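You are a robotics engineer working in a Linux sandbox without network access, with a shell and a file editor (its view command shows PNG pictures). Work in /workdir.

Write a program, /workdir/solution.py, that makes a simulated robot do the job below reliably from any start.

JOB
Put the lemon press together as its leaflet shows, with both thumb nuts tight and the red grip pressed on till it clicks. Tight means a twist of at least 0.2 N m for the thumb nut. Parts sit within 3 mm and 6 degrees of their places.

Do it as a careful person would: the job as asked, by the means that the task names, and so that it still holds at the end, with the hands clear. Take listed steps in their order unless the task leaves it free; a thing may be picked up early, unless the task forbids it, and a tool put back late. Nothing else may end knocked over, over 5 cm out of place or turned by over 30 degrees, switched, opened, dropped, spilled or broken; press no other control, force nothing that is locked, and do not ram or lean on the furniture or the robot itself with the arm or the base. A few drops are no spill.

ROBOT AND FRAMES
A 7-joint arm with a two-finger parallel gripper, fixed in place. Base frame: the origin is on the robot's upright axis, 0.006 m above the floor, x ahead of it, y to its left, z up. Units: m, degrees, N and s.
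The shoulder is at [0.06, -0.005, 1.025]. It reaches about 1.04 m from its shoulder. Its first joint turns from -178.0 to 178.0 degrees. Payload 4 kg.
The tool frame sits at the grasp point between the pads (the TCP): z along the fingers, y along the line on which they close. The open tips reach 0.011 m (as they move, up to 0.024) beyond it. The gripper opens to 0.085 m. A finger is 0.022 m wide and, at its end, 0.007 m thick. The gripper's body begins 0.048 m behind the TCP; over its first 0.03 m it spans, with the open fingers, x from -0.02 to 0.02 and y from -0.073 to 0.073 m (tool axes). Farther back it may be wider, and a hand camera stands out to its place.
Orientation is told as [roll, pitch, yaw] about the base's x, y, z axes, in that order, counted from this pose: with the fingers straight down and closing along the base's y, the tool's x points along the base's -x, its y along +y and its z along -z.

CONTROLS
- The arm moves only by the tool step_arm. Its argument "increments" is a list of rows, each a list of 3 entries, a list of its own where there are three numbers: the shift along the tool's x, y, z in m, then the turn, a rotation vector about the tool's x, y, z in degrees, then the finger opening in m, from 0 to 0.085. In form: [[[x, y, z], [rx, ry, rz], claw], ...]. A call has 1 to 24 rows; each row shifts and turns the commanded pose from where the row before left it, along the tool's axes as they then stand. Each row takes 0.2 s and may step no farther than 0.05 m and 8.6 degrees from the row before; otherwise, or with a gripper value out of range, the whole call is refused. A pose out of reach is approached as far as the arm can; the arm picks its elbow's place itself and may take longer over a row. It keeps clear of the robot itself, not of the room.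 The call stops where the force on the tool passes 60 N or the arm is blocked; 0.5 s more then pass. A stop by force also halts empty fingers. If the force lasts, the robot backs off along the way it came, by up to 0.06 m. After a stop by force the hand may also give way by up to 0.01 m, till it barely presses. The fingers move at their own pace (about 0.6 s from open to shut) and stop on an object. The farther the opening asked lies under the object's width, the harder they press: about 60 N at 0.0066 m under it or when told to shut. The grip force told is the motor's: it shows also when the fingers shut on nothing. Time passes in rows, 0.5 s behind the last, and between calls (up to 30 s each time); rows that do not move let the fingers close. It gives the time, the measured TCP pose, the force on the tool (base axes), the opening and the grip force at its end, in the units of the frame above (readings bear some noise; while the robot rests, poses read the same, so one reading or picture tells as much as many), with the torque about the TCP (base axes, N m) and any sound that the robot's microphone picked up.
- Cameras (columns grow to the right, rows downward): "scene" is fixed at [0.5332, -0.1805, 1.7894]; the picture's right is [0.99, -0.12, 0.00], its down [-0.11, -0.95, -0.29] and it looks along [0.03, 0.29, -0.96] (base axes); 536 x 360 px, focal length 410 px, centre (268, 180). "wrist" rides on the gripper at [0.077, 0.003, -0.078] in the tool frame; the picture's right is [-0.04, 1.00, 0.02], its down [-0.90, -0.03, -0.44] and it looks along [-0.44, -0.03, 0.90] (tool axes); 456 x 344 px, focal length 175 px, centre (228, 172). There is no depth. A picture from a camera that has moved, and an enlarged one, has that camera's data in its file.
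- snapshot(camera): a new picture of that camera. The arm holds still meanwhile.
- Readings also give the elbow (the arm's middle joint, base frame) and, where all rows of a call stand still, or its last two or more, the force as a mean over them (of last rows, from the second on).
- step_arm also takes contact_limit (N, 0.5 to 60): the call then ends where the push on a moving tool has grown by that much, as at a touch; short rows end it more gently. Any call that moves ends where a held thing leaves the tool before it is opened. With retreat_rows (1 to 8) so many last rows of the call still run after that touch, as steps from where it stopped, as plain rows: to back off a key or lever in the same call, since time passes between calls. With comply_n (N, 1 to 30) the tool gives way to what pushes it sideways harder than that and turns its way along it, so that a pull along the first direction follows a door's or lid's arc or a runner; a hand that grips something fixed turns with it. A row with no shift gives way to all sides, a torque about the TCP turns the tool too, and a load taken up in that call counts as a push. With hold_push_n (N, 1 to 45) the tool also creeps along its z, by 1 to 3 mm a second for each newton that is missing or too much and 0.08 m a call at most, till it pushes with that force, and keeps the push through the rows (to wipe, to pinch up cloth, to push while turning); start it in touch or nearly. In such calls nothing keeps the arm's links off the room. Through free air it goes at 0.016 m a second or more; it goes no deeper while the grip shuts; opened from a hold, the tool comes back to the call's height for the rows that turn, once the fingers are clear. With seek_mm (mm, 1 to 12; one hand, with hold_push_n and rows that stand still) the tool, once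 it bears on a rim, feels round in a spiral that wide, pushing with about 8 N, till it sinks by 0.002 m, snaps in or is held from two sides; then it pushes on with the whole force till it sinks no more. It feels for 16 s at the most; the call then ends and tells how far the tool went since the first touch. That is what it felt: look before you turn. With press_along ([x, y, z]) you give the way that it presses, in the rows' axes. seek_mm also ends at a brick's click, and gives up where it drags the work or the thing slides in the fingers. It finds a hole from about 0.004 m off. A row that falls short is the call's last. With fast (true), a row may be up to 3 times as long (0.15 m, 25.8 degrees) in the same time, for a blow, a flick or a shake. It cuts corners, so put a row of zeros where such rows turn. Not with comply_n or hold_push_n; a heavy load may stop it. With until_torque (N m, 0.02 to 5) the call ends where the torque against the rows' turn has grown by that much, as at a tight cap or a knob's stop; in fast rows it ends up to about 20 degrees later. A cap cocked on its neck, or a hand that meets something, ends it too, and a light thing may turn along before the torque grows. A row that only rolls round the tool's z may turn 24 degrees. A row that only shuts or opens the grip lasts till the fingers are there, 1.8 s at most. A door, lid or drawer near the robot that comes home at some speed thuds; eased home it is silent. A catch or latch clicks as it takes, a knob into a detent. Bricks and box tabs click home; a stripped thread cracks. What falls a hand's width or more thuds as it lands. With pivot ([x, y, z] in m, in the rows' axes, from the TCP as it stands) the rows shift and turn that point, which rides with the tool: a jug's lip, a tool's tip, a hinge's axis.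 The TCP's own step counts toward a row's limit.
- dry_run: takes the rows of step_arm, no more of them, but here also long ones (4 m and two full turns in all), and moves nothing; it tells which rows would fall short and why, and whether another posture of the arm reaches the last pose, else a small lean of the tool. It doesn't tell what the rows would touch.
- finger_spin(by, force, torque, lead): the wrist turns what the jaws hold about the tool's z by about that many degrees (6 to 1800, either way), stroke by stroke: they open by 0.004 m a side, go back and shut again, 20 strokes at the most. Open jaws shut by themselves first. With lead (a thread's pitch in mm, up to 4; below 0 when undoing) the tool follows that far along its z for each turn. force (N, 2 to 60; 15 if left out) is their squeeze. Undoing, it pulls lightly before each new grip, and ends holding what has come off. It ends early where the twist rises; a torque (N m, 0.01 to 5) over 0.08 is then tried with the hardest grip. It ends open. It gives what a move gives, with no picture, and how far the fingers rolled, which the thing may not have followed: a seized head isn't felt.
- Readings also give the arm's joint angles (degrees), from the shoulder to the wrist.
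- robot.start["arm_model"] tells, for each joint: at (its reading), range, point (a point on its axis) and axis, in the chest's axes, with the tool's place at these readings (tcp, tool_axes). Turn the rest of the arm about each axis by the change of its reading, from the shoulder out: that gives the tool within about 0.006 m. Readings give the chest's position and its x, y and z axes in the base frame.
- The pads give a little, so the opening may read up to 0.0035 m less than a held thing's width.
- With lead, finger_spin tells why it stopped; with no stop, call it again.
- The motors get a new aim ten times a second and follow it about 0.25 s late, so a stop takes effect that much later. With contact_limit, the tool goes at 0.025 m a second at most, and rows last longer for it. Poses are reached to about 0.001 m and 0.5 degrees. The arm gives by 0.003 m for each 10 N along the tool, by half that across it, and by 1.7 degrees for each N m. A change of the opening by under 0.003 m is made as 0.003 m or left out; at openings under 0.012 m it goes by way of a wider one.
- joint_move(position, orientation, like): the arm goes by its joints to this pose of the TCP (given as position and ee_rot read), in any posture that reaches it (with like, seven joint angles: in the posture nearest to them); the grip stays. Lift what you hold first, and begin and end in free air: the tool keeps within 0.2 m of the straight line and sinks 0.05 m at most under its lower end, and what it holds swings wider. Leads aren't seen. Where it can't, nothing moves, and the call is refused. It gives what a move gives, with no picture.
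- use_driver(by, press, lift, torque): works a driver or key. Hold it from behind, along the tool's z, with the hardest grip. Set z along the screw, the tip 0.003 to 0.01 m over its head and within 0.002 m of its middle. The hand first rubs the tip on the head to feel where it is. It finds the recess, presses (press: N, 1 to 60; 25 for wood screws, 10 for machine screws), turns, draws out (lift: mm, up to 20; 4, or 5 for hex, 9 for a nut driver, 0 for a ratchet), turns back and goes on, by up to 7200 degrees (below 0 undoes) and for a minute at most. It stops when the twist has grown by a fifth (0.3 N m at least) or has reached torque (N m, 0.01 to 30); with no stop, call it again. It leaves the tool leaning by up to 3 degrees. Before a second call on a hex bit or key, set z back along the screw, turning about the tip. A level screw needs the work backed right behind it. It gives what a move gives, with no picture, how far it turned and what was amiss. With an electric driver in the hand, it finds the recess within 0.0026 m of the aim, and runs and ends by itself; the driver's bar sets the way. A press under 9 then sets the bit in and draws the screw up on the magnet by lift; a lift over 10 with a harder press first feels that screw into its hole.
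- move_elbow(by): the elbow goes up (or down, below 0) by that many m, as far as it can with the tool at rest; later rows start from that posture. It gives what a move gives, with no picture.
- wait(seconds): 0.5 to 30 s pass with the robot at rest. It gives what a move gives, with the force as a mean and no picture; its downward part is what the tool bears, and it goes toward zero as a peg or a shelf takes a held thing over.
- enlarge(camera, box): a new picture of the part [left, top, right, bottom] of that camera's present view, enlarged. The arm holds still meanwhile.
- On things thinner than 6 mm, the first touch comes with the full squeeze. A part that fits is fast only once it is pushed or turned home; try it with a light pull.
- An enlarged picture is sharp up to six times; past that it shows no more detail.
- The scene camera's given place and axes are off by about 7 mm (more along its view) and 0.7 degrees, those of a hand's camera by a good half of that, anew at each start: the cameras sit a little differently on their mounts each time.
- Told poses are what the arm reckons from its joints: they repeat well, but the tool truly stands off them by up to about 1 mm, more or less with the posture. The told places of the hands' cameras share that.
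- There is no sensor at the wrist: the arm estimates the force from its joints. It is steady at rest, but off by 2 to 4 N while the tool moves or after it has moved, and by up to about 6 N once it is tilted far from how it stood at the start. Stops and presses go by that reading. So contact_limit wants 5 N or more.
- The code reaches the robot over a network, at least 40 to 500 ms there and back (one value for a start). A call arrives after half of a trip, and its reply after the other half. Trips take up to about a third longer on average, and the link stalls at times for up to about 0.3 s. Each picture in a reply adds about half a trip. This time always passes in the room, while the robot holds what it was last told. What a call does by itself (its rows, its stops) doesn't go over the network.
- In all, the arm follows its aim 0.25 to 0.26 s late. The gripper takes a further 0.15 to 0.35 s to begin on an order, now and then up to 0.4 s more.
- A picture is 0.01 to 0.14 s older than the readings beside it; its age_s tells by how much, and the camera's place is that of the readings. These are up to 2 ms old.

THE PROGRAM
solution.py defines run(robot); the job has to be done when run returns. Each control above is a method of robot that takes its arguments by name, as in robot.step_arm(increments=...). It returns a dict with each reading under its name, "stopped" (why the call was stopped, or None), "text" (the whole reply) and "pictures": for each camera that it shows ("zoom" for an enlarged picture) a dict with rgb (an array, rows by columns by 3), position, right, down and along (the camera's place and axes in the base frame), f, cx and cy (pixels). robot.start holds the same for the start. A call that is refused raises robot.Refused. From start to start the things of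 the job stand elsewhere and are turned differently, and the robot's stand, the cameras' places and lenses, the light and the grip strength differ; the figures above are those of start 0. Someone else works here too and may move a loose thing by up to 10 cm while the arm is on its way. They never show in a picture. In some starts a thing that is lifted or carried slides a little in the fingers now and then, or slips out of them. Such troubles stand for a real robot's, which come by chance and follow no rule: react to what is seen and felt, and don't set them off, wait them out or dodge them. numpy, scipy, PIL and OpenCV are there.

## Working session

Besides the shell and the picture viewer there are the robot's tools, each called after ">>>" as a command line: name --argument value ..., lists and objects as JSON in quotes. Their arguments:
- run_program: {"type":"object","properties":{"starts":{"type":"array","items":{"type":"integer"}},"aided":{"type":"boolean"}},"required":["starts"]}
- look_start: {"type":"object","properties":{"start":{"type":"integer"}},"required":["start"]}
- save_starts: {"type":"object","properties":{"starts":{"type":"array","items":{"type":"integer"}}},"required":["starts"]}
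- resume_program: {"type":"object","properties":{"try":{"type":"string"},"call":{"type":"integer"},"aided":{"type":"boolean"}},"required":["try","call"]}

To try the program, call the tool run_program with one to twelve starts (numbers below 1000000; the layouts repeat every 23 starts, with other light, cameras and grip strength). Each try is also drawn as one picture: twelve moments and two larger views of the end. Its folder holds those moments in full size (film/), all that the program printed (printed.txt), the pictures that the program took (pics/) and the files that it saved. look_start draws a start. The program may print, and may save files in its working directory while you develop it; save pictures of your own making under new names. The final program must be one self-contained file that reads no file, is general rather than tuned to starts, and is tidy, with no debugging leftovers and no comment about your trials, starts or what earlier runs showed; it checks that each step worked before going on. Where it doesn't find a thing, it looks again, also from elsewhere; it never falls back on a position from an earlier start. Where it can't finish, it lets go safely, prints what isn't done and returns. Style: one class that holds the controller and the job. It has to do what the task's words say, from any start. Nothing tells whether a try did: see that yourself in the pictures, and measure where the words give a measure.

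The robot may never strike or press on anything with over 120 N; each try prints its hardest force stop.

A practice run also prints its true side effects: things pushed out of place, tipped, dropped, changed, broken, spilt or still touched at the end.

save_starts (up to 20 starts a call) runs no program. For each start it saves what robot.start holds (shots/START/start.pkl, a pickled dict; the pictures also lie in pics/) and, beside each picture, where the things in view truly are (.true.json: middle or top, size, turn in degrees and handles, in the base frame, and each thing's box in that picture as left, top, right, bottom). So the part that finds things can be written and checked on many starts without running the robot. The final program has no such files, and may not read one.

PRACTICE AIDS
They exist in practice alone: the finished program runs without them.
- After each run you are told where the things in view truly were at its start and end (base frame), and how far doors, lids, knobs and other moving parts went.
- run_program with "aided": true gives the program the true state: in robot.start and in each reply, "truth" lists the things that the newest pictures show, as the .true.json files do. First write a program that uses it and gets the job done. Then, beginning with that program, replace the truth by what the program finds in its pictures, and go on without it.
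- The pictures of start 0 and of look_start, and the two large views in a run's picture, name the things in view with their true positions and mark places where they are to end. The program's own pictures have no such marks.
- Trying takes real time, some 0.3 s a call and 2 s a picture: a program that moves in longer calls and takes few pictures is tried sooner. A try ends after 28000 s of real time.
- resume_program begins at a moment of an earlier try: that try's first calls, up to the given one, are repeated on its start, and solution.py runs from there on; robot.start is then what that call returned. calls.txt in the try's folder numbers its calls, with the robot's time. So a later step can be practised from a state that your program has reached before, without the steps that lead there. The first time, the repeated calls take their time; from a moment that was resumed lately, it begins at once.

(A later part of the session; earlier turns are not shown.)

>>> run_program --starts '[211,219,220,221,222,223,224,225,226,227,228,229]' --aided false

```text
start 211: the program ran to its end; ended at 1354 s after 1098 calls; force stops 0; side effects: none; picture: runs/044_start211/film.png
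truly, at the start (base frame, m): lemon press base middle [0.5, 0.227, 0.828], turned 50.0 degrees; steel beaker middle [0.58, -0.007, 0.773], turned -72.0 degrees; short sleeve middle [0.356, 0.387, 0.764], turned 80.0 degrees; short sleeve middle [0.382, 0.448, 0.776], turned -22.0 degrees; ring bridge middle [0.19, 0.48, 0.758], turned -136.0 degrees; pip strainer middle [0.676, -0.108, 0.759], turned 30.0 degrees; reamer cone middle [0.778, -0.054, 0.761], turned -47.0 degrees; domed plunger middle [0.799, 0.133, 0.805], turned -117.0 degrees; long sleeve middle [0.321, 0.404, 0.787], turned 178.0 degrees; long sleeve middle [0.288, 0.388, 0.787], turned 83.0 degrees; crossbar middle [0.165, 0.546, 0.759], turned 42.0 degrees; guide bush middle [0.373, 0.502, 0.757], turned 90.0 degrees; thumb nut middle [0.326, 0.627, 0.755], turned -121.0 degrees; thumb nut middle [0.759, 0.179, 0.755], turned 135.0 degrees; palm grip middle [0.708, 0.058, 0.762], turned 18.0 degrees; peg board middle [0.26, 0.496, 0.749], turned -56.0 degrees
truly, at the end (base frame, m): lemon press base middle [0.5, 0.228, 0.828], turned 50.0 degrees; ring bridge middle [0.5, 0.228, 0.815], turned 50.0 degrees; pip strainer middle [0.5, 0.228, 0.824], turned 140.0 degrees; domed plunger middle [0.5, 0.228, 0.88], turned -48.0 degrees; long sleeve middle [0.457, 0.177, 0.858], turned 147.0 degrees; crossbar middle [0.5, 0.228, 0.903], turned 50.0 degrees; guide bush middle [0.5, 0.228, 0.908], turned 66.0 degrees; thumb nut middle [0.457, 0.177, 0.915], turned 174.0 degrees; thumb nut middle [0.542, 0.278, 0.915], turned 11.0 degrees; palm grip middle [0.5, 0.228, 0.943], turned 33.0 degrees
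short sleeve: it slipped out of the fingers
reamer cone: it slipped out of the fingers
The lemon press is assembled.

start 219: the program ran to its end; ended at 1281 s after 1019 calls; force stops 0; side effects: none; picture: runs/044_start219/film.png
truly, at the start (base frame, m): lemon press base middle [0.499, 0.345, 0.833], turned 8.0 degrees; steel beaker middle [0.551, 0.093, 0.779], turned 53.0 degrees; short sleeve middle [0.181, 0.318, 0.783], turned 163.0 degrees; short sleeve middle [0.261, 0.382, 0.783], turned -25.0 degrees; ring bridge middle [0.153, 0.429, 0.766], turned 81.0 degrees; pip strainer middle [0.611, -0.031, 0.766], turned -52.0 degrees; reamer cone middle [0.617, 0.135, 0.772], turned -3.0 degrees; domed plunger middle [0.673, 0.267, 0.811], turned 155.0 degrees; long sleeve middle [0.256, 0.448, 0.793], turned 157.0 degrees; long sleeve middle [0.312, 0.452, 0.793], turned -37.0 degrees; crossbar middle [0.089, 0.496, 0.767], turned -121.0 degrees; guide bush middle [0.76, 0.279, 0.753], turned 68.0 degrees; thumb nut middle [0.286, 0.711, 0.751], turned 49.0 degrees; thumb nut middle [0.338, 0.548, 0.762], turned 83.0 degrees; palm grip middle [0.692, -0.002, 0.769], turned -46.0 degrees; draining board middle [0.652, 0.112, 0.749], turned -54.0 degrees
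truly, at the end (base frame, m): lemon press base middle [0.499, 0.345, 0.833], turned 8.0 degrees; ring bridge middle [0.499, 0.344, 0.82], turned -172.0 degrees; pip strainer middle [0.498, 0.344, 0.83], turned -59.0 degrees; domed plunger middle [0.499, 0.345, 0.884], turned 73.0 degrees; long sleeve middle [0.435, 0.336, 0.863], turned -28.0 degrees; crossbar middle [0.499, 0.344, 0.906], turned -172.0 degrees; guide bush middle [0.499, 0.345, 0.911], turned 31.0 degrees; thumb nut middle [0.562, 0.354, 0.918], turned -93.0 degrees; thumb nut middle [0.436, 0.336, 0.918], turned 39.0 degrees; palm grip middle [0.499, 0.345, 0.945], turned -53.0 degrees
The lemon press is assembled.

start 220: the program ran to its end; ended at 1786 s after 1135 calls; force stops 0; side effects: none; picture: runs/044_start220/film.png
truly, at the start (base frame, m): lemon press base middle [0.504, 0.251, 0.841], turned -170.0 degrees; steel beaker middle [0.692, 0.043, 0.784], turned -59.0 degrees; short sleeve middle [0.19, 0.367, 0.788], turned 95.0 degrees; short sleeve middle [0.34, 0.383, 0.788], turned 75.0 degrees; ring bridge middle [0.206, 0.452, 0.769], turned -172.0 degrees; pip strainer middle [0.677, -0.043, 0.77], turned -100.0 degrees; reamer cone middle [0.805, -0.088, 0.772], turned -27.0 degrees; domed plunger middle [0.739, 0.163, 0.817], turned 19.0 degrees; long sleeve middle [0.27, 0.331, 0.799], turned -47.0 degrees; long sleeve middle [0.368, 0.458, 0.799], turned 97.0 degrees; crossbar middle [0.174, 0.538, 0.769], turned 47.0 degrees; guide bush middle [0.855, 0.156, 0.757], turned 65.0 degrees; thumb nut middle [0.437, 0.439, 0.767], turned 44.0 degrees; thumb nut middle [0.419, 0.505, 0.767], turned -159.0 degrees; palm grip middle [0.696, -0.135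, 0.773], turned -100.0 degrees; peg board middle [0.291, 0.481, 0.761], turned -59.0 degrees
truly, at the end (base frame, m): lemon press base middle [0.504, 0.251, 0.841], turned -171.0 degrees; short sleeve middle [0.438, 0.24, 0.794], turned 150.0 degrees; ring bridge middle [0.504, 0.252, 0.827], turned -171.0 degrees; pip strainer middle [0.505, 0.251, 0.837], turned -106.0 degrees; domed plunger middle [0.505, 0.252, 0.894], turned 28.0 degrees; long sleeve middle [0.438, 0.24, 0.871], turned 3.0 degrees; crossbar middle [0.505, 0.251, 0.916], turned 9.0 degrees; guide bush middle [0.505, 0.252, 0.921], turned 105.0 degrees; thumb nut middle [0.438, 0.24, 0.929], turned 175.0 degrees; palm grip middle [0.505, 0.252, 0.958], turned -81.0 degrees
reamer cone: it is not where it was seen
The lemon press is assembled.

start 221: the program ran to its end; ended at 1269 s after 1148 calls; force stops 0; side effects: none; picture: runs/044_start221/film.png
truly, at the start (base frame, m): lemon press base middle [0.46, 0.271, 0.832], turned 48.0 degrees; steel beaker middle [0.602, 0.036, 0.775], turned 81.0 degrees; short sleeve middle [0.271, 0.297, 0.778], turned 79.0 degrees; short sleeve middle [0.426, 0.412, 0.778], turned -108.0 degrees; ring bridge middle [0.271, 0.398, 0.76], turned -105.0 degrees; pip strainer middle [0.724, -0.008, 0.76], turned 32.0 degrees; reamer cone middle [0.783, 0.05, 0.767], turned 70.0 degrees; domed plunger middle [0.869, 0.148, 0.808], turned 138.0 degrees; long sleeve middle [0.359, 0.413, 0.789], turned -168.0 degrees; long sleeve middle [0.4, 0.46, 0.789], turned -13.0 degrees; crossbar middle [0.197, 0.464, 0.761], turned 45.0 degrees; guide bush middle [0.311, 0.56, 0.758], turned 119.0 degrees; thumb nut middle [0.758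, 0.215, 0.756], turned 14.0 degrees; thumb nut middle [0.376, 0.648, 0.744], turned -70.0 degrees; palm grip middle [0.797, -0.095, 0.751], turned -60.0 degrees; draining board middle [0.74, 0.077, 0.742], turned -37.0 degrees
truly, at the end (base frame, m): lemon press base middle [0.463, 0.271, 0.832], turned 43.0 degrees; ring bridge middle [0.463, 0.27, 0.818], turned -137.0 degrees; pip strainer middle [0.463, 0.27, 0.828], turned 47.0 degrees; domed plunger middle [0.462, 0.271, 0.886], turned 166.0 degrees; long sleeve middle [0.513, 0.317, 0.863], turned 10.0 degrees; long sleeve middle [0.413, 0.225, 0.863], turned 44.0 degrees; crossbar middle [0.463, 0.27, 0.909], turned 43.0 degrees; guide bush middle [0.463, 0.271, 0.914], turned -122.0 degrees; thumb nut middle [0.513, 0.317, 0.922], turned -49.0 degrees; thumb nut middle [0.413, 0.225, 0.922], turned 145.0 degrees; palm grip middle [0.462, 0.271, 0.951], turned -92.0 degrees
The lemon press is assembled.

start 222: the program ran to its end; ended at 1405 s after 1076 calls; force stops 0; side effects: none; picture: runs/044_start222/film.png
truly, at the start (base frame, m): lemon press base middle [0.507, 0.33, 0.839], turned 58.0 degrees; steel beaker middle [0.659, 0.061, 0.782], turned 177.0 degrees; short sleeve middle [0.303, 0.289, 0.775], turned 119.0 degrees; short sleeve middle [0.271, 0.358, 0.787], turned 18.0 degrees; ring bridge middle [0.237, 0.487, 0.769], turned -160.0 degrees; pip strainer middle [0.771, 0.001, 0.768], turned 27.0 degrees; reamer cone middle [0.736, 0.128, 0.775], turned 3.0 degrees; domed plunger middle [0.908, 0.186, 0.816], turned -125.0 degrees; long sleeve middle [0.363, 0.432, 0.797], turned -26.0 degrees; long sleeve middle [0.41, 0.485, 0.797], turned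 36.0 degrees; crossbar middle [0.22, 0.557, 0.767], turned -172.0 degrees; guide bush middle [0.78, 0.276, 0.767], turned 96.0 degrees; thumb nut middle [0.466, 0.523, 0.765], turned 153.0 degrees; thumb nut middle [0.439, 0.608, 0.765], turned 32.0 degrees; palm grip middle [0.845, -0.031, 0.771], turned -121.0 degrees; peg board middle [0.322, 0.514, 0.759], turned -48.0 degrees
truly, at the end (base frame, m): lemon press base middle [0.507, 0.331, 0.839], turned 58.0 degrees; ring bridge middle [0.508, 0.331, 0.826], turned -122.0 degrees; pip strainer middle [0.508, 0.331, 0.836], turned -66.0 degrees; domed plunger middle [0.509, 0.331, 0.892], turned -172.0 degrees; crossbar middle [0.508, 0.331, 0.915], turned -122.0 degrees; thumb nut middle [0.472, 0.274, 0.928], turned -44.0 degrees; thumb nut middle [0.543, 0.387, 0.928], turned 121.0 degrees; palm grip middle [0.509, 0.331, 0.956], turned -107.0 degrees
ring bridge: it slipped out of the fingers
guide bush: it does not go into its seat
The lemon press is assembled.

start 223: the program ran to its end; ended at 1195 s after 1042 calls; force stops 0; side effects: none; picture: runs/044_start223/film.png
truly, at the start (base frame, m): lemon press base middle [0.542, 0.177, 0.833], turned 27.0 degrees; steel beaker middle [0.582, -0.045, 0.776], turned -50.0 degrees; short sleeve middle [0.338, 0.26, 0.78], turned -82.0 degrees; short sleeve middle [0.446, 0.38, 0.78], turned -123.0 degrees; ring bridge middle [0.276, 0.395, 0.762], turned 38.0 degrees; pip strainer middle [0.664, -0.123, 0.762], turned -107.0 degrees; reamer cone middle [0.832, -0.062, 0.769], turned -100.0 degrees; domed plunger middle [0.706, 0.075, 0.81], turned -113.0 degrees; long sleeve middle [0.406, 0.351, 0.791], turned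 -4.0 degrees; long sleeve middle [0.407, 0.403, 0.791], turned -44.0 degrees; crossbar middle [0.217, 0.433, 0.763], turned -131.0 degrees; guide bush middle [0.858, 0.093, 0.748], turned -33.0 degrees; thumb nut middle [0.332, 0.565, 0.758], turned 160.0 degrees; thumb nut middle [0.469, 0.545, 0.746], turned 73.0 degrees; palm grip middle [0.75, -0.082, 0.765], turned -143.0 degrees; draining board middle [0.702, -0.026, 0.744], turned -53.0 degrees
truly, at the end (base frame, m): lemon press base middle [0.542, 0.177, 0.833], turned 27.0 degrees; ring bridge middle [0.543, 0.177, 0.819], turned 27.0 degrees; pip strainer middle [0.544, 0.177, 0.829], turned -111.0 degrees; domed plunger middle [0.544, 0.177, 0.887], turned -162.0 degrees; long sleeve middle [0.603, 0.208, 0.864], turned 11.0 degrees; crossbar middle [0.543, 0.177, 0.91], turned -153.0 degrees; guide bush middle [0.544, 0.177, 0.915], turned -95.0 degrees; thumb nut middle [0.482, 0.146, 0.923], turned 16.0 degrees; thumb nut middle [0.603, 0.209, 0.923], turned 164.0 degrees; palm grip middle [0.544, 0.177, 0.952], turned -116.0 degrees
steel beaker: it is not where it was seen
The lemon press is assembled.

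start 224: the program ran to its end; ended at 1526 s after 1180 calls; force stops 0; side effects: none; picture: runs/044_start224/film.png
truly, at the start (base frame, m): lemon press base middle [0.448, -0.114, 0.819], turned -53.0 degrees; steel beaker middle [0.36, -0.412, 0.767], turned -143.0 degrees; short sleeve middle [0.535, 0.069, 0.77], turned 179.0 degrees; short sleeve middle [0.325, 0.195, 0.759], turned 153.0 degrees; ring bridge middle [0.444, 0.168, 0.753], turned 23.0 degrees; pip strainer middle [0.335, -0.5, 0.754], turned 47.0 degrees; reamer cone middle [0.449, -0.535, 0.76], turned 24.0 degrees; domed plunger middle [0.641, -0.501, 0.793], turned 25.0 degrees; long sleeve middle [0.479, 0.054, 0.78], turned 105.0 degrees; long sleeve middle [0.383, 0.078, 0.78], turned 130.0 degrees; crossbar middle [0.419, 0.242, 0.752], turned 172.0 degrees; guide bush middle [0.606, -0.4, 0.752], turned 145.0 degrees; thumb nut middle [0.603, 0.188, 0.749], turned -18.0 degrees; thumb nut middle [0.664, 0.142, 0.74], turned 51.0 degrees; palm grip middle [0.404, -0.45, 0.757], turned 93.0 degrees; lemon press leaflet middle [0.744, -0.125, 0.863], turned -100.0 degrees
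truly, at the end (base frame, m): lemon press base middle [0.449, -0.114, 0.819], turned -53.0 degrees; ring bridge middle [0.45, -0.114, 0.807], turned -53.0 degrees; pip strainer middle [0.451, -0.114, 0.816], turned 38.0 degrees; domed plunger middle [0.45, -0.115, 0.869], turned -44.0 degrees; crossbar middle [0.45, -0.113, 0.891], turned 127.0 degrees; guide bush middle [0.45, -0.114, 0.896], turned 167.0 degrees; thumb nut middle [0.487, -0.165, 0.903], turned -167.0 degrees; thumb nut middle [0.412, -0.063, 0.903], turned -174.0 degrees; palm grip middle [0.45, -0.115, 0.93], turned 134.0 degrees; lemon press leaflet middle [0.744, -0.125, 0.863], turned -100.0 degrees
The lemon press is assembled.

start 225: the program ran to its end; ended at 1187 s after 887 calls; force stops 0; side effects: none; picture: runs/044_start225/film.png
truly, at the start (base frame, m): lemon press base middle [0.554, 0.24, 0.83], turned -42.0 degrees; steel beaker middle [0.762, 0.078, 0.778], turned -144.0 degrees; short sleeve middle [0.377, 0.387, 0.78], turned -44.0 degrees; short sleeve middle [0.157, 0.405, 0.769], turned 83.0 degrees; ring bridge middle [0.262, 0.424, 0.764], turned 29.0 degrees; pip strainer middle [0.705, -0.19, 0.765], turned -23.0 degrees; reamer cone middle [0.685, -0.058, 0.771], turned -155.0 degrees; domed plunger middle [0.871, 0.048, 0.81], turned -38.0 degrees; long sleeve middle [0.225, 0.361, 0.791], turned -8.0 degrees; long sleeve middle [0.393, 0.42, 0.791], turned 117.0 degrees; crossbar middle [0.23, 0.511, 0.765], turned -179.0 degrees; guide bush middle [0.815, 0.163, 0.751], turned -152.0 degrees; thumb nut middle [0.465, 0.57, 0.749], turned -92.0 degrees; thumb nut middle [0.44, 0.443, 0.76], turned 58.0 degrees; palm grip middle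 [0.881, -0.033, 0.768], turned 178.0 degrees; draining board middle [0.727, -0.027, 0.748], turned -48.0 degrees
truly, at the end (base frame, m): lemon press base middle [0.554, 0.24, 0.83], turned -43.0 degrees; ring bridge middle [0.554, 0.24, 0.818], turned -42.0 degrees; pip strainer middle [0.554, 0.241, 0.827], turned 70.0 degrees; domed plunger middle [0.554, 0.241, 0.881], turned -107.0 degrees; crossbar middle [0.554, 0.24, 0.902], turned -43.0 degrees; thumb nut middle [0.507, 0.283, 0.914], turned 150.0 degrees; thumb nut middle [0.6, 0.197, 0.914], turned -125.0 degrees; palm grip middle [0.554, 0.241, 0.941], turned -120.0 degrees
domed plunger: it is not where it was seen
The lemon press is assembled.

start 226: the program ran to its end; ended at 1125 s after 998 calls; force stops 0; side effects: none; picture: runs/044_start226/film.png
truly, at the start (base frame, m): lemon press base middle [0.548, 0.264, 0.832], turned -99.0 degrees; steel beaker middle [0.748, 0.044, 0.778], turned 24.0 degrees; short sleeve middle [0.193, 0.298, 0.782], turned 122.0 degrees; short sleeve middle [0.343, 0.307, 0.77], turned -53.0 degrees; ring bridge middle [0.196, 0.4, 0.765], turned 46.0 degrees; pip strainer middle [0.733, 0.146, 0.765], turned 69.0 degrees; reamer cone middle [0.664, 0.047, 0.771], turned -154.0 degrees; domed plunger middle [0.868, 0.117, 0.811], turned -56.0 degrees; long sleeve middle [0.297, 0.372, 0.792], turned -123.0 degrees; long sleeve middle [0.351, 0.412, 0.792], turned -143.0 degrees; crossbar middle [0.149, 0.472, 0.766], turned 29.0 degrees; guide bush middle [0.852, 0.226, 0.751], turned -57.0 degrees; thumb nut middle [0.433, 0.574, 0.749], turned -146.0 degrees; thumb nut middle [0.369, 0.596, 0.749], turned -14.0 degrees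; palm grip middle [0.82, 0.008, 0.768], turned -133.0 degrees; peg board middle [0.256, 0.429, 0.755], turned -51.0 degrees
truly, at the end (base frame, m): lemon press base middle [0.547, 0.263, 0.832], turned -99.0 degrees; ring bridge middle [0.548, 0.263, 0.82], turned -99.0 degrees; pip strainer middle [0.547, 0.263, 0.829], turned 75.0 degrees; domed plunger middle [0.547, 0.262, 0.884], turned 40.0 degrees; long sleeve middle [0.558, 0.326, 0.862], turned -179.0 degrees; long sleeve middle [0.537, 0.2, 0.862], turned -122.0 degrees; crossbar middle [0.548, 0.263, 0.906], turned 81.0 degrees; guide bush middle [0.548, 0.262, 0.911], turned -50.0 degrees; thumb nut middle [0.558, 0.327, 0.918], turned -125.0 degrees; thumb nut middle [0.537, 0.199, 0.918], turned 78.0 degrees; palm grip middle [0.547, 0.262, 0.946], turned 172.0 degrees
The lemon press is assembled.

start 227: the program ran to its end; ended at 1395 s after 1240 calls; force stops 0; side effects: none; picture: runs/044_start227/film.png
truly, at the start (base frame, m): lemon press base middle [0.526, 0.23, 0.837], turned 151.0 degrees; steel beaker middle [0.657, 0.006, 0.784], turned -137.0 degrees; short sleeve middle [0.234, 0.3, 0.776], turned -51.0 degrees; short sleeve middle [0.199, 0.327, 0.776], turned 59.0 degrees; ring bridge middle [0.241, 0.452, 0.771], turned 45.0 degrees; pip strainer middle [0.747, -0.013, 0.771], turned 92.0 degrees; reamer cone middle [0.845, 0.009, 0.777], turned -91.0 degrees; domed plunger middle [0.881, 0.21, 0.804], turned 147.0 degrees; long sleeve middle [0.372, 0.406, 0.797], turned 87.0 degrees; long sleeve middle [0.378, 0.455, 0.797], turned 43.0 degrees; crossbar middle [0.183, 0.482, 0.772], turned 49.0 degrees; guide bush middle [0.807, 0.252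, 0.758], turned -145.0 degrees; thumb nut middle [0.356, 0.641, 0.756], turned -77.0 degrees; thumb nut middle [0.311, 0.578, 0.767], turned 157.0 degrees; palm grip middle [0.7, 0.092, 0.774], turned 73.0 degrees; peg board middle [0.292, 0.473, 0.761], turned -34.0 degrees
truly, at the end (base frame, m): lemon press base middle [0.524, 0.228, 0.837], turned 151.0 degrees; short sleeve middle [0.47, 0.258, 0.793], turned 24.0 degrees; ring bridge middle [0.524, 0.228, 0.824], turned 151.0 degrees; pip strainer middle [0.525, 0.228, 0.833], turned 50.0 degrees; domed plunger middle [0.525, 0.227, 0.887], turned 104.0 degrees; long sleeve middle [0.47, 0.258, 0.866], turned 59.0 degrees; crossbar middle [0.525, 0.228, 0.908], turned -29.0 degrees; guide bush middle [0.526, 0.228, 0.913], turned -53.0 degrees; thumb nut middle [0.469, 0.258, 0.92], turned 172.0 degrees; thumb nut middle [0.58, 0.198, 0.92], turned -25.0 degrees; palm grip middle [0.525, 0.227, 0.947], turned -30.0 degrees
short sleeve: it slipped out of the fingers
short sleeve: the fingers did not get round it
thumb nut: the fingers did not get round it
The lemon press is assembled.

start 228: the program ran to its end; ended at 1445 s after 1186 calls; force stops 0; side effects: none; picture: runs/044_start228/film.png
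truly, at the start (base frame, m): lemon press base middle [0.421, -0.296, 0.826], turned 25.0 degrees; steel beaker middle [0.343, -0.555, 0.774], turned 153.0 degrees; short sleeve middle [0.332, -0.146, 0.765], turned 98.0 degrees; short sleeve middle [0.491, -0.147, 0.765], turned -116.0 degrees; ring bridge middle [0.421, 0.009, 0.759], turned -7.0 degrees; pip strainer middle [0.349, -0.757, 0.757], turned 92.0 degrees; reamer cone middle [0.434, -0.755, 0.754], turned 105.0 degrees; domed plunger middle [0.553, -0.64, 0.806], turned 115.0 degrees; long sleeve middle [0.477, -0.098, 0.786], turned 179.0 degrees; long sleeve middle [0.504, -0.058, 0.786], turned -134.0 degrees; crossbar middle [0.402, 0.092, 0.76], turned -179.0 degrees; guide bush middle [0.545, -0.535, 0.759], turned 137.0 degrees; thumb nut middle [0.651, -0.017, 0.744], turned -144.0 degrees; thumb nut middle [0.609, -0.084, 0.755], turned 30.0 degrees; palm grip middle [0.416, -0.599, 0.764], turned 117.0 degrees; peg board middle [0.467, 0.005, 0.75], turned -89.0 degrees
truly, at the end (base frame, m): lemon press base middle [0.421, -0.295, 0.826], turned 25.0 degrees; short sleeve middle [0.363, -0.322, 0.782], turned -1.0 degrees; ring bridge middle [0.421, -0.295, 0.813], turned -155.0 degrees; pip strainer middle [0.421, -0.295, 0.823], turned -77.0 degrees; domed plunger middle [0.423, -0.294, 0.877], turned -142.0 degrees; long sleeve middle [0.363, -0.321, 0.856], turned 99.0 degrees; crossbar middle [0.421, -0.295, 0.899], turned -155.0 degrees; thumb nut middle [0.363, -0.322, 0.911], turned 116.0 degrees; thumb nut middle [0.479, -0.268, 0.911], turned -58.0 degrees; palm grip middle [0.423, -0.294, 0.938], turned 172.0 degrees
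reamer cone: it is not where it was seen
The lemon press is assembled.

start 229: the program ran to its end; ended at 1850 s after 1265 calls; force stops 0; side effects: none; picture: runs/044_start229/film.png
truly, at the start (base frame, m): lemon press base middle [0.515, 0.16, 0.826], turned 107.0 degrees; steel beaker middle [0.569, -0.03, 0.773], turned 146.0 degrees; short sleeve middle [0.361, 0.297, 0.764], turned -136.0 degrees; short sleeve middle [0.364, 0.392, 0.776], turned 4.0 degrees; ring bridge middle [0.205, 0.392, 0.759], turned 27.0 degrees; pip strainer middle [0.647, -0.101, 0.76], turned -122.0 degrees; reamer cone middle [0.753, -0.072, 0.767], turned -167.0 degrees; domed plunger middle [0.873, 0.052, 0.8], turned -3.0 degrees; long sleeve middle [0.334, 0.338, 0.786], turned 58.0 degrees; long sleeve middle [0.246, 0.279, 0.786], turned -113.0 degrees; crossbar middle [0.156, 0.441, 0.76], turned 52.0 degrees; guide bush middle [0.416, 0.419, 0.757], turned -164.0 degrees; thumb nut middle [0.422, 0.499, 0.743], turned -55.0 degrees; thumb nut middle [0.758, 0.096, 0.756], turned -178.0 degrees; palm grip middle [0.716, 0.026, 0.763], turned 13.0 degrees; draining board middle [0.712, -0.033, 0.742], turned -54.0 degrees
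truly, at the end (base frame, m): lemon press base middle [0.515, 0.16, 0.826], turned 107.0 degrees; ring bridge middle [0.515, 0.16, 0.813], turned -73.0 degrees; pip strainer middle [0.516, 0.161, 0.823], turned -120.0 degrees; domed plunger middle [0.516, 0.161, 0.878], turned 65.0 degrees; long sleeve middle [0.534, 0.098, 0.856], turned -120.0 degrees; long sleeve middle [0.496, 0.222, 0.856], turned 38.0 degrees; crossbar middle [0.516, 0.16, 0.899], turned 107.0 degrees; guide bush middle [0.516, 0.161, 0.904], turned 93.0 degrees; thumb nut middle [0.497, 0.222, 0.912], turned 102.0 degrees; thumb nut middle [0.533, 0.098, 0.912], turned 118.0 degrees; palm grip middle [0.516, 0.161, 0.939], turned 59.0 degrees
ring bridge: it slipped out of the fingers
ring bridge: the arm was stopped on its way
The lemon press is assembled.
```

```bash
cd /workdir && ls runs | tail -15 && ls runs/044_start222 && md5sum solution.py && wc -l solution.py
```

```text
041_start16
042_start16
043_start16
044_start211
044_start219
044_start220
044_start221
044_start222
044_start223
044_start224
044_start225
044_start226
044_start227
044_start228
044_start229
calls.txt
film
film.png
pics
printed.txt
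solution.py
01fa2ca1ae7f7d83518ebe79c1e52f55  solution.py
2286 solution.py
```

View /workdir/runs/044_start222/film.png

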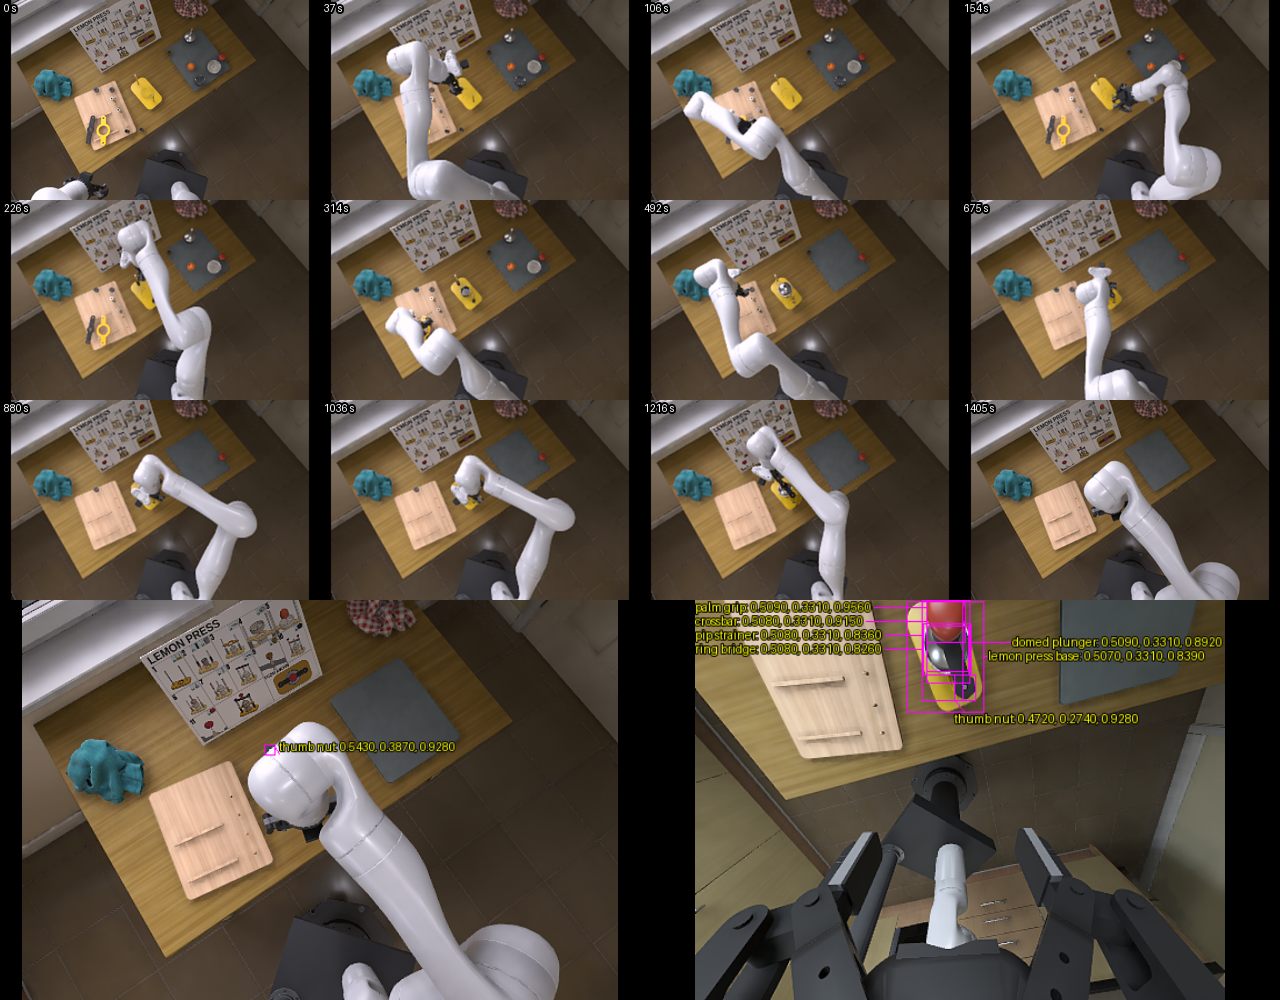

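View /workdir/runs/044_start220/film.png

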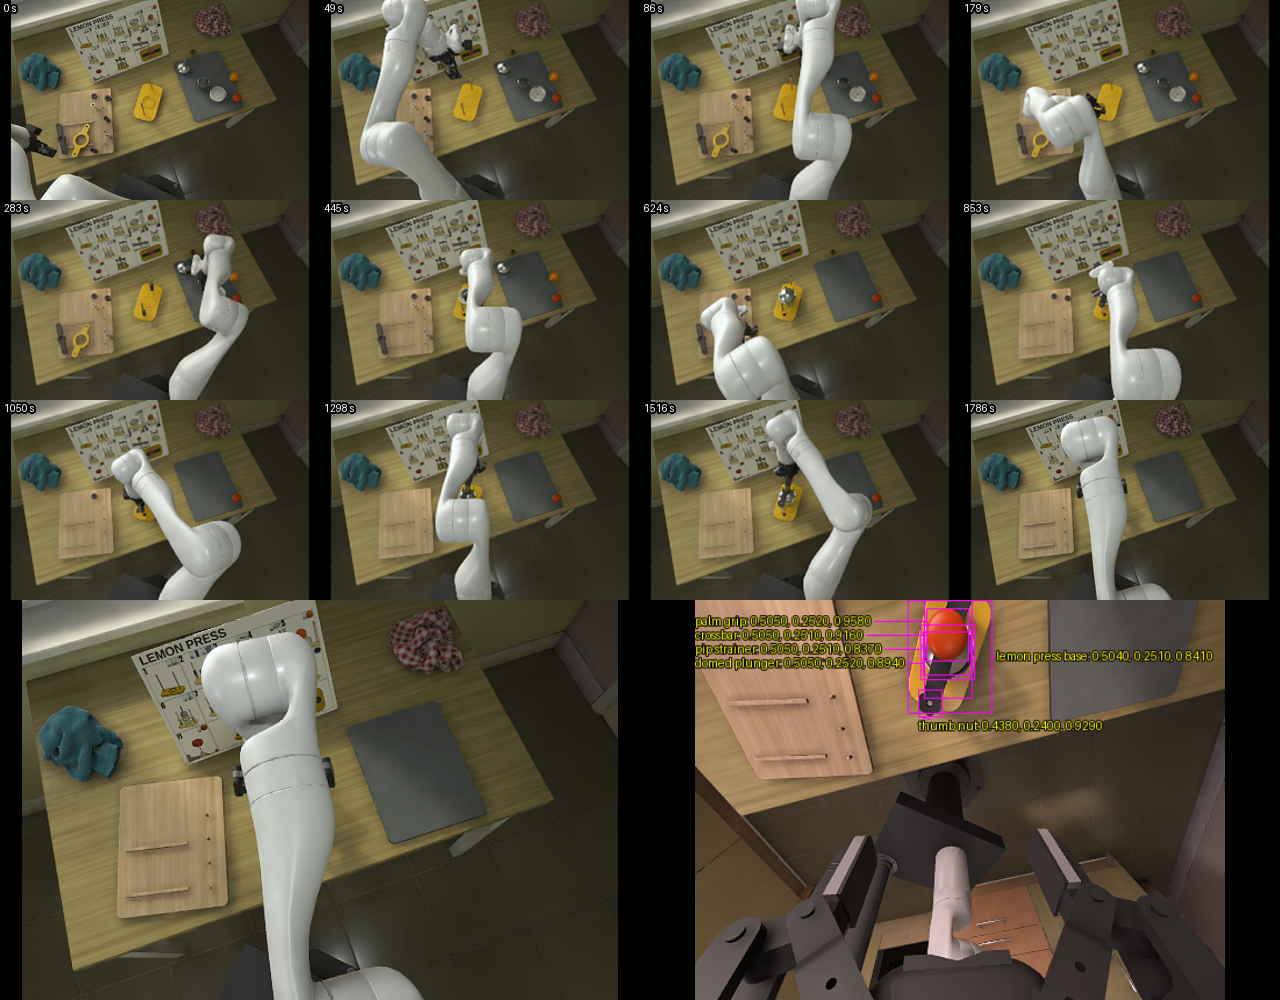

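```bash
cd /workdir && md5sum runs/044_start222/solution.py solution.py; for s in 220 222 225 228; do echo == $s; cat runs/044_start$s/printed.txt; done; ls runs/044_start222/film
```

```text
01fa2ca1ae7f7d83518ebe79c1e52f55  runs/044_start222/solution.py
01fa2ca1ae7f7d83518ebe79c1e52f55  solution.py
== 220
reamer cone: it is not where it was seen
The lemon press is assembled.
== 222
ring bridge: it slipped out of the fingers
guide bush: it does not go into its seat
The lemon press is assembled.
== 225
domed plunger: it is not where it was seen
The lemon press is assembled.
== 228
reamer cone: it is not where it was seen
The lemon press is assembled.
00_0s.png
01_37s.png
02_106s.png
03_154s.png
04_226s.png
05_314s.png
06_492s.png
07_675s.png
08_880s.png
09_1036s.png
10_1216s.png
11_1405s.png
```

```bash
cd /workdir && cat tools/pp.py; for s in 211 219 220 221 222 223 224 225 226 227 228 229; do echo $s $(ls runs/044_start$s/pics/*.png | tail -8 | xargs -n1 basename | tr '\n' ' '); done
```

```text
# pp.py run call_from call_to [cols scale] : mosaic of a final run's own pictures by call number
import sys,glob,cv2,numpy as np,json
run=glob.glob('/workdir/runs/'+sys.argv[1].replace('_','_start'))[0]; a,b=int(sys.argv[2]),int(sys.argv[3])
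cols=int(sys.argv[4]) if len(sys.argv)>4 else 6; sc=float(sys.argv[5]) if len(sys.argv)>5 else .47
calls=[int(l.split()[0]) for l in open(run+'/calls.txt') if l.split()[3] in('enlarge','snapshot')]
fs=sorted([f for f in glob.glob(run+'/pics/*.png') if '/000_' not in f],key=lambda f:int(f.split('/')[-1].split('_')[0]))
assert len(fs)==len(calls),(len(fs),len(calls))
ims=[]
for c,f in zip(calls,fs):
    if a<=c<=b:
        im=cv2.resize(cv2.imread(f),None,fx=sc,fy=sc,interpolation=cv2.INTER_AREA); im=(255*(im/255.)**.75).astype(np.uint8)
        j=json.load(open(f[:-3]+'json')); s=f"{c} {np.round(np.array(j['position'])*1000).astype(int)}"
        cv2.putText(im,s,(3,12),0,.4,(0,0,0),3); cv2.putText(im,s,(3,12),0,.4,(0,255,255),1); ims.append(im)
H,W=ims[0].shape[:2]; m=np.zeros(((len(ims)+cols-1)//cols*H,cols*W,3),np.uint8)
for k,i in enumerate(ims): i=i[:H,:W]; m[k//cols*H:k//cols*H+i.shape[0],k%cols*W:k%cols*W+i.shape[1]]=i
cv2.imwrite('/workdir/pics/m.png',m)
211 985_zoom.png 986_zoom.png 989_zoom.png 990_zoom.png 993_zoom.png 994_zoom.png 998_zoom.png 999_zoom.png
219 988_zoom.png 989_zoom.png 991_zoom.png 992_zoom.png 995_zoom.png 996_zoom.png 998_zoom.png 999_zoom.png
220 988_zoom.png 990_zoom.png 991_zoom.png 993_zoom.png 994_zoom.png 996_zoom.png 997_zoom.png 999_zoom.png
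221 986_zoom.png 987_zoom.png 990_zoom.png 991_zoom.png 995_zoom.png 996_zoom.png 998_zoom.png 999_zoom.png
222 986_zoom.png 987_zoom.png 991_zoom.png 992_zoom.png 994_zoom.png 995_zoom.png 998_zoom.png 999_zoom.png
223 989_zoom.png 990_zoom.png 992_zoom.png 993_zoom.png 995_zoom.png 996_zoom.png 998_zoom.png 999_zoom.png
224 988_zoom.png 989_zoom.png 992_zoom.png 993_zoom.png 995_zoom.png 996_zoom.png 998_zoom.png 999_zoom.png
225 911_zoom.png 913_zoom.png 914_zoom.png 915_zoom.png 917_zoom.png 919_zoom.png 930_zoom.png 932_zoom.png
226 987_zoom.png 988_zoom.png 990_zoom.png 991_zoom.png 993_zoom.png 994_zoom.png 996_zoom.png 997_zoom.png
227 984_zoom.png 987_zoom.png 988_zoom.png 992_zoom.png 993_zoom.png 995_zoom.png 996_zoom.png 999_zoom.png
228 985_zoom.png 986_zoom.png 989_zoom.png 990_zoom.png 995_zoom.png 996_zoom.png 998_zoom.png 999_zoom.png
229 972_zoom.png 973_zoom.png 981_zoom.png 983_zoom.png 985_zoom.png 992_zoom.png 996_zoom.png 999_zoom.png
```

```bash
cd /workdir && for s in 220 222; do tail -60 runs/044_start$s/calls.txt | cut -c1-140; echo; done | head -130
```

```text
1076 1691.2 s step_arm
1077 1691.7 s enlarge
1078 1692.6 s enlarge
1079 1694.5 s step_arm
1080 1694.9 s enlarge
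1081 1695.9 s enlarge
1082 1697.8 s step_arm
1083 1698.2 s enlarge
1084 1699.2 s enlarge
1085 1700.8 s step_arm
1086 1701.2 s enlarge
1087 1702.2 s enlarge
1088 1703.7 s step_arm
1089 1705.3 s step_arm
1090 1706.9 s step_arm
1091 1713.1 s step_arm
1092 1715.6 s move_elbow
1093 1716.8 s step_arm
1094 1717.4 s enlarge
1095 1719.7 s step_arm
1096 1720.1 s enlarge
1097 1723.2 s step_arm
1098 1723.6 s enlarge
1099 1725.1 s step_arm
1100 1727.9 s step_arm
1101 1728.4 s enlarge
1102 1730.2 s step_arm
1103 1731.7 s step_arm
1104 1733.4 s step_arm
1105 1733.9 s enlarge
1106 1738.8 s step_arm
1107 1739.4 s enlarge
1108 1740.2 s enlarge
1109 1742.4 s step_arm
1110 1742.9 s enlarge
1111 1743.6 s enlarge
1112 1744.5 s enlarge
1113 1746.5 s step_arm
1114 1747.1 s enlarge
1115 1748.6 s step_arm
1116 1749.0 s enlarge
1117 1750.5 s step_arm
1118 1754.5 s step_arm
1119 1755.8 s step_arm
1120 1757.0 s step_arm
1121 1758.6 s step_arm
1122 1760.5 s step_arm
1123 1762.3 s step_arm
1124 1762.8 s enlarge
1125 1765.0 s step_arm
1126 1765.5 s enlarge
1127 1767.6 s step_arm
1128 1770.0 s step_arm
1129 1771.2 s step_arm
1130 1774.3 s step_arm
1131 1776.2 s step_arm
1132 1779.6 s step_arm
1133 1782.0 s step_arm
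1134 1783.2 s step_arm
1135 1785.7 s step_arm

1017 1324.0 s enlarge
1018 1325.3 s step_arm
1019 1325.5 s enlarge
1020 1325.9 s enlarge
1021 1327.5 s step_arm
1022 1328.8 s step_arm
1023 1330.2 s step_arm
1024 1334.6 s step_arm
1025 1334.8 s enlarge
1026 1336.6 s step_arm
1027 1336.8 s enlarge
1028 1338.8 s step_arm
1029 1339.0 s enlarge
1030 1339.9 s step_arm
1031 1342.4 s step_arm
1032 1342.6 s enlarge
1033 1344.7 s step_arm
1034 1345.7 s step_arm
1035 1347.0 s step_arm
1036 1347.2 s enlarge
1037 1352.2 s step_arm
1038 1352.4 s enlarge
1039 1352.7 s enlarge
1040 1354.5 s step_arm
1041 1354.7 s enlarge
1042 1354.9 s enlarge
1043 1355.4 s enlarge
1044 1357.2 s step_arm
1045 1357.4 s enlarge
1046 1358.4 s step_arm
1047 1358.5 s enlarge
1048 1359.5 s step_arm
1049 1360.5 s step_arm
1050 1361.4 s step_arm
1051 1362.3 s step_arm
1052 1365.9 s step_arm
1053 1367.0 s step_arm
1054 1367.8 s step_arm
1055 1369.4 s step_arm
1056 1371.0 s step_arm
1057 1372.6 s step_arm
1058 1372.7 s enlarge
1059 1374.5 s step_arm
1060 1374.7 s enlarge
1061 1376.8 s step_arm
1062 1378.3 s step_arm
1063 1379.2 s step_arm
1064 1382.4 s step_arm
1065 1384.1 s step_arm
1066 1387.1 s step_arm
1067 1389.2 s step_arm
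1068 1390.5 s step_arm
1069 1391.3 s step_arm
1070 1392.2 s step_arm
1071 1395.0 s step_arm
1072 1396.4 s step_arm
1073 1399.5 s step_arm
1074 1401.6 s step_arm
1075 1402.5 s step_arm
1076 1405.0 s step_arm
```

```bash
cd /workdir && python3 tools/pp.py 044_220 1070 1088 4 0.6 && cp pics/m.png pics/m220.png && python3 tools/pp.py 044_222 1003 1021 4 0.6 && cp pics/m.png pics/m222.png
```

```text
(no output)
```

View /workdir/pics/m220.png

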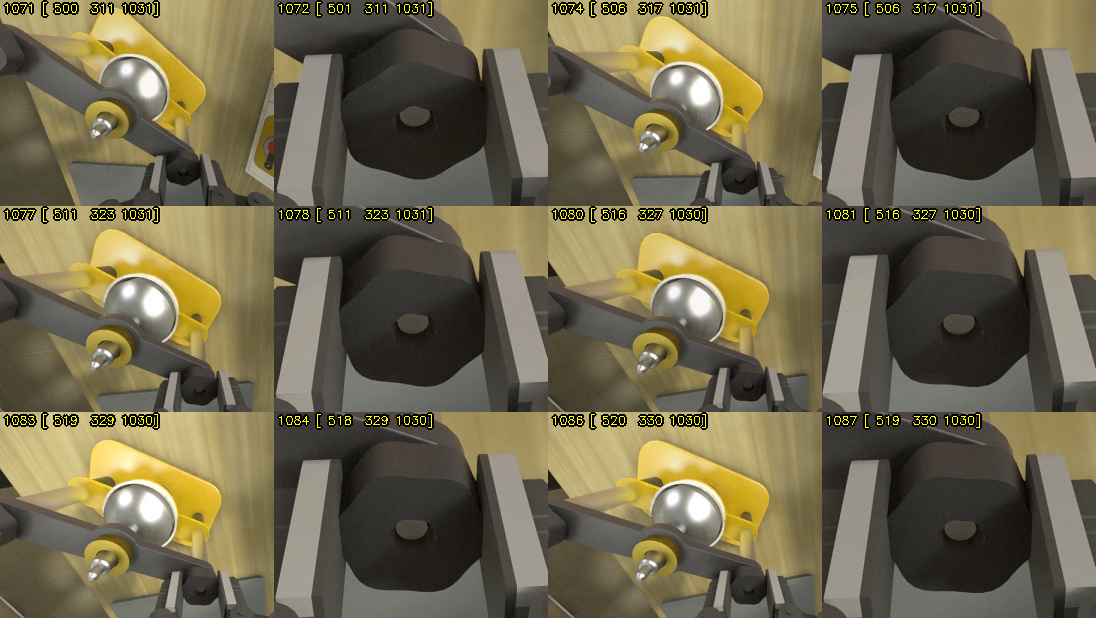

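View /workdir/pics/m222.png

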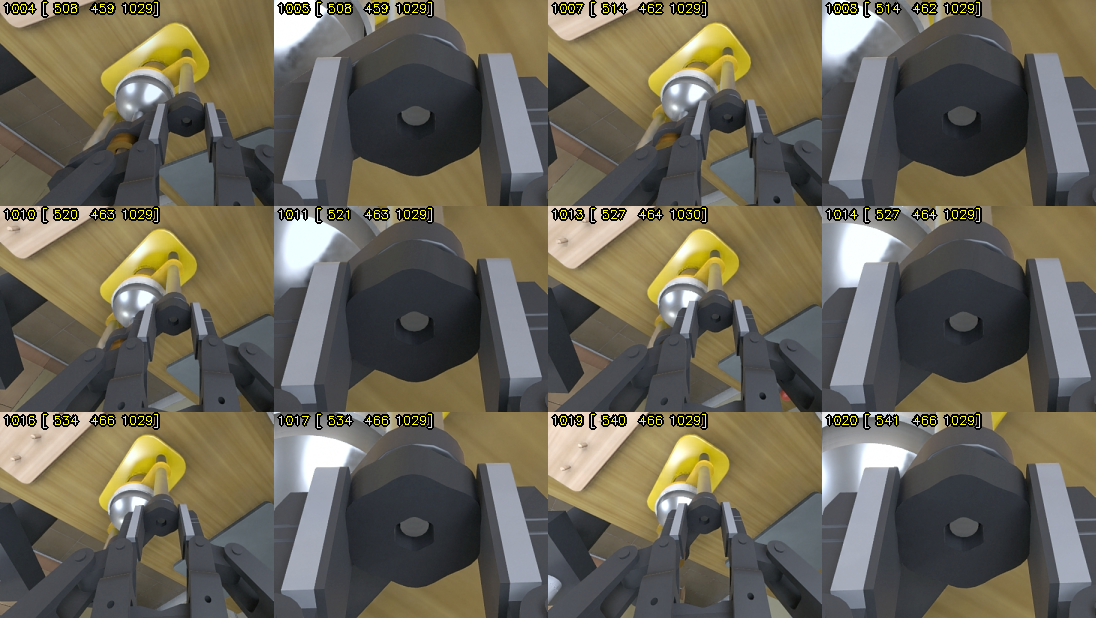

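```bash
cd /workdir && cat > /tmp/last.py <<'E'
import glob,cv2,numpy as np
ims=[]
for s in [211,219,220,221,222,223,224,225,226,227,228,229]:
    run=f'runs/044_start{s}'
    fs=sorted([f for f in glob.glob(run+'/pics/*.png') if '/000_' not in f],key=lambda f:int(f.split('/')[-1].split('_')[0]))
    film=cv2.imread(run+'/film.png')[600:800,820:1120]
    row=[cv2.resize(cv2.imread(fs[-2]),(265,200)),film]
    im=np.hstack(row); cv2.putText(im,str(s),(3,18),0,.6,(0,0,0),4); cv2.putText(im,str(s),(3,18),0,.6,(0,255,255),1)
    ims.append(im)
cv2.imwrite('pics/last.png',np.vstack([np.hstack(ims[i:i+3]) for i in range(0,12,3)]))
E
python3 /tmp/last.py; grep -n "def run\|^class\|^def " solution.py | head -40; sed -n 1,40p solution.py
```

```text
33:def require(condition, setback):
40:def unit(v):
44:def wrap(degrees, period=360.0):
48:def turn(axis, degrees):
57:def spin(vector):
62:def rotvec(axes):
66:def swing(a, b):
75:def frame(position=(0, 0, 0), axes=None):
83:def shifted(pose, by):
87:def apply(pose, points):
91:def at_height(pose, height):
95:def apart(a, b):
100:def angle_between(a, b):
105:def lean(pose):
110:def bearing(v):
116:def arc(x, y, radius, start=0.0, end=360.0):
122:def turned(profile, x=0.0, outline=1.0):
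185:def plate(loops, low, high):
225:def wires(lines):
234:def joined(*solids):
243:def bar(span, width, boss, bore, hole, height):
253:def edges_seen(solid, eye):
286:def rod(x, foot):
292:def base_plate():
300:def sleeve(radius, height, outline):
306:def thumb_nut():
315:def kind(solid, height, colour, **more):
377:def hold(width, height, bite, **more):
388:def by_ends(length, bite):
410:def make_step(name, side, entry, caught, foot, guides=()):
443:def make_thing(name, pose, scale):
449:def altered(thing, **changes):
453:def to_world(thing, points):
457:def to_local(thing, points):
461:def skin_of(thing):
465:def middle_of(thing):
469:def hold_of(part):
473:def width_of(part):
477:def resting_tilts(part):
488:def swung(thing, axes, pivot=None):
"""Assembles the lemon press in the order of its leaflet.

The hand camera is calibrated on a first survey of the table. Every part is
then found and measured by fitting the edges of its model to the pictures: on
the table, in the fingers, and once more in its seat.
"""
import contextlib
import functools
import itertools
from types import SimpleNamespace

import cv2
import numpy as np
from numpy.linalg import inv
from scipy.linalg import eigvalsh
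from scipy.sparse import coo_matrix
from scipy.sparse.csgraph import connected_components
from scipy.spatial import cKDTree
from scipy.spatial.transform import Rotation

MM = 0.001
UP = np.array([0.0, 0.0, 1.0])
LEVEL = np.array([1.0, 1.0, 0.0])
WORK_HEIGHTS = (0.66, 1.05)     # the table and all on it are sought in between
TABLE_HEIGHTS = np.arange(0.68, 0.81, 0.008)
BOARD, RAIL, PEG = 0.0115, 0.019, 0.03      # their heights over the table
SEEN = 0.25     # the share of its edges that has to show of a thing
STILL_ROWS = 2  # let the arm come to rest after a fast move
MOST_ACTIONS = 18   # takes, puts and checks that one step of the leaflet gets
MOST_LOOKS = 3      # at a spot that shows a part which then can't be had


def require(condition, setback):
    if not condition:
        raise RuntimeError(setback)


# ---------------------------------------------------------------- geometry

def unit(v):
```

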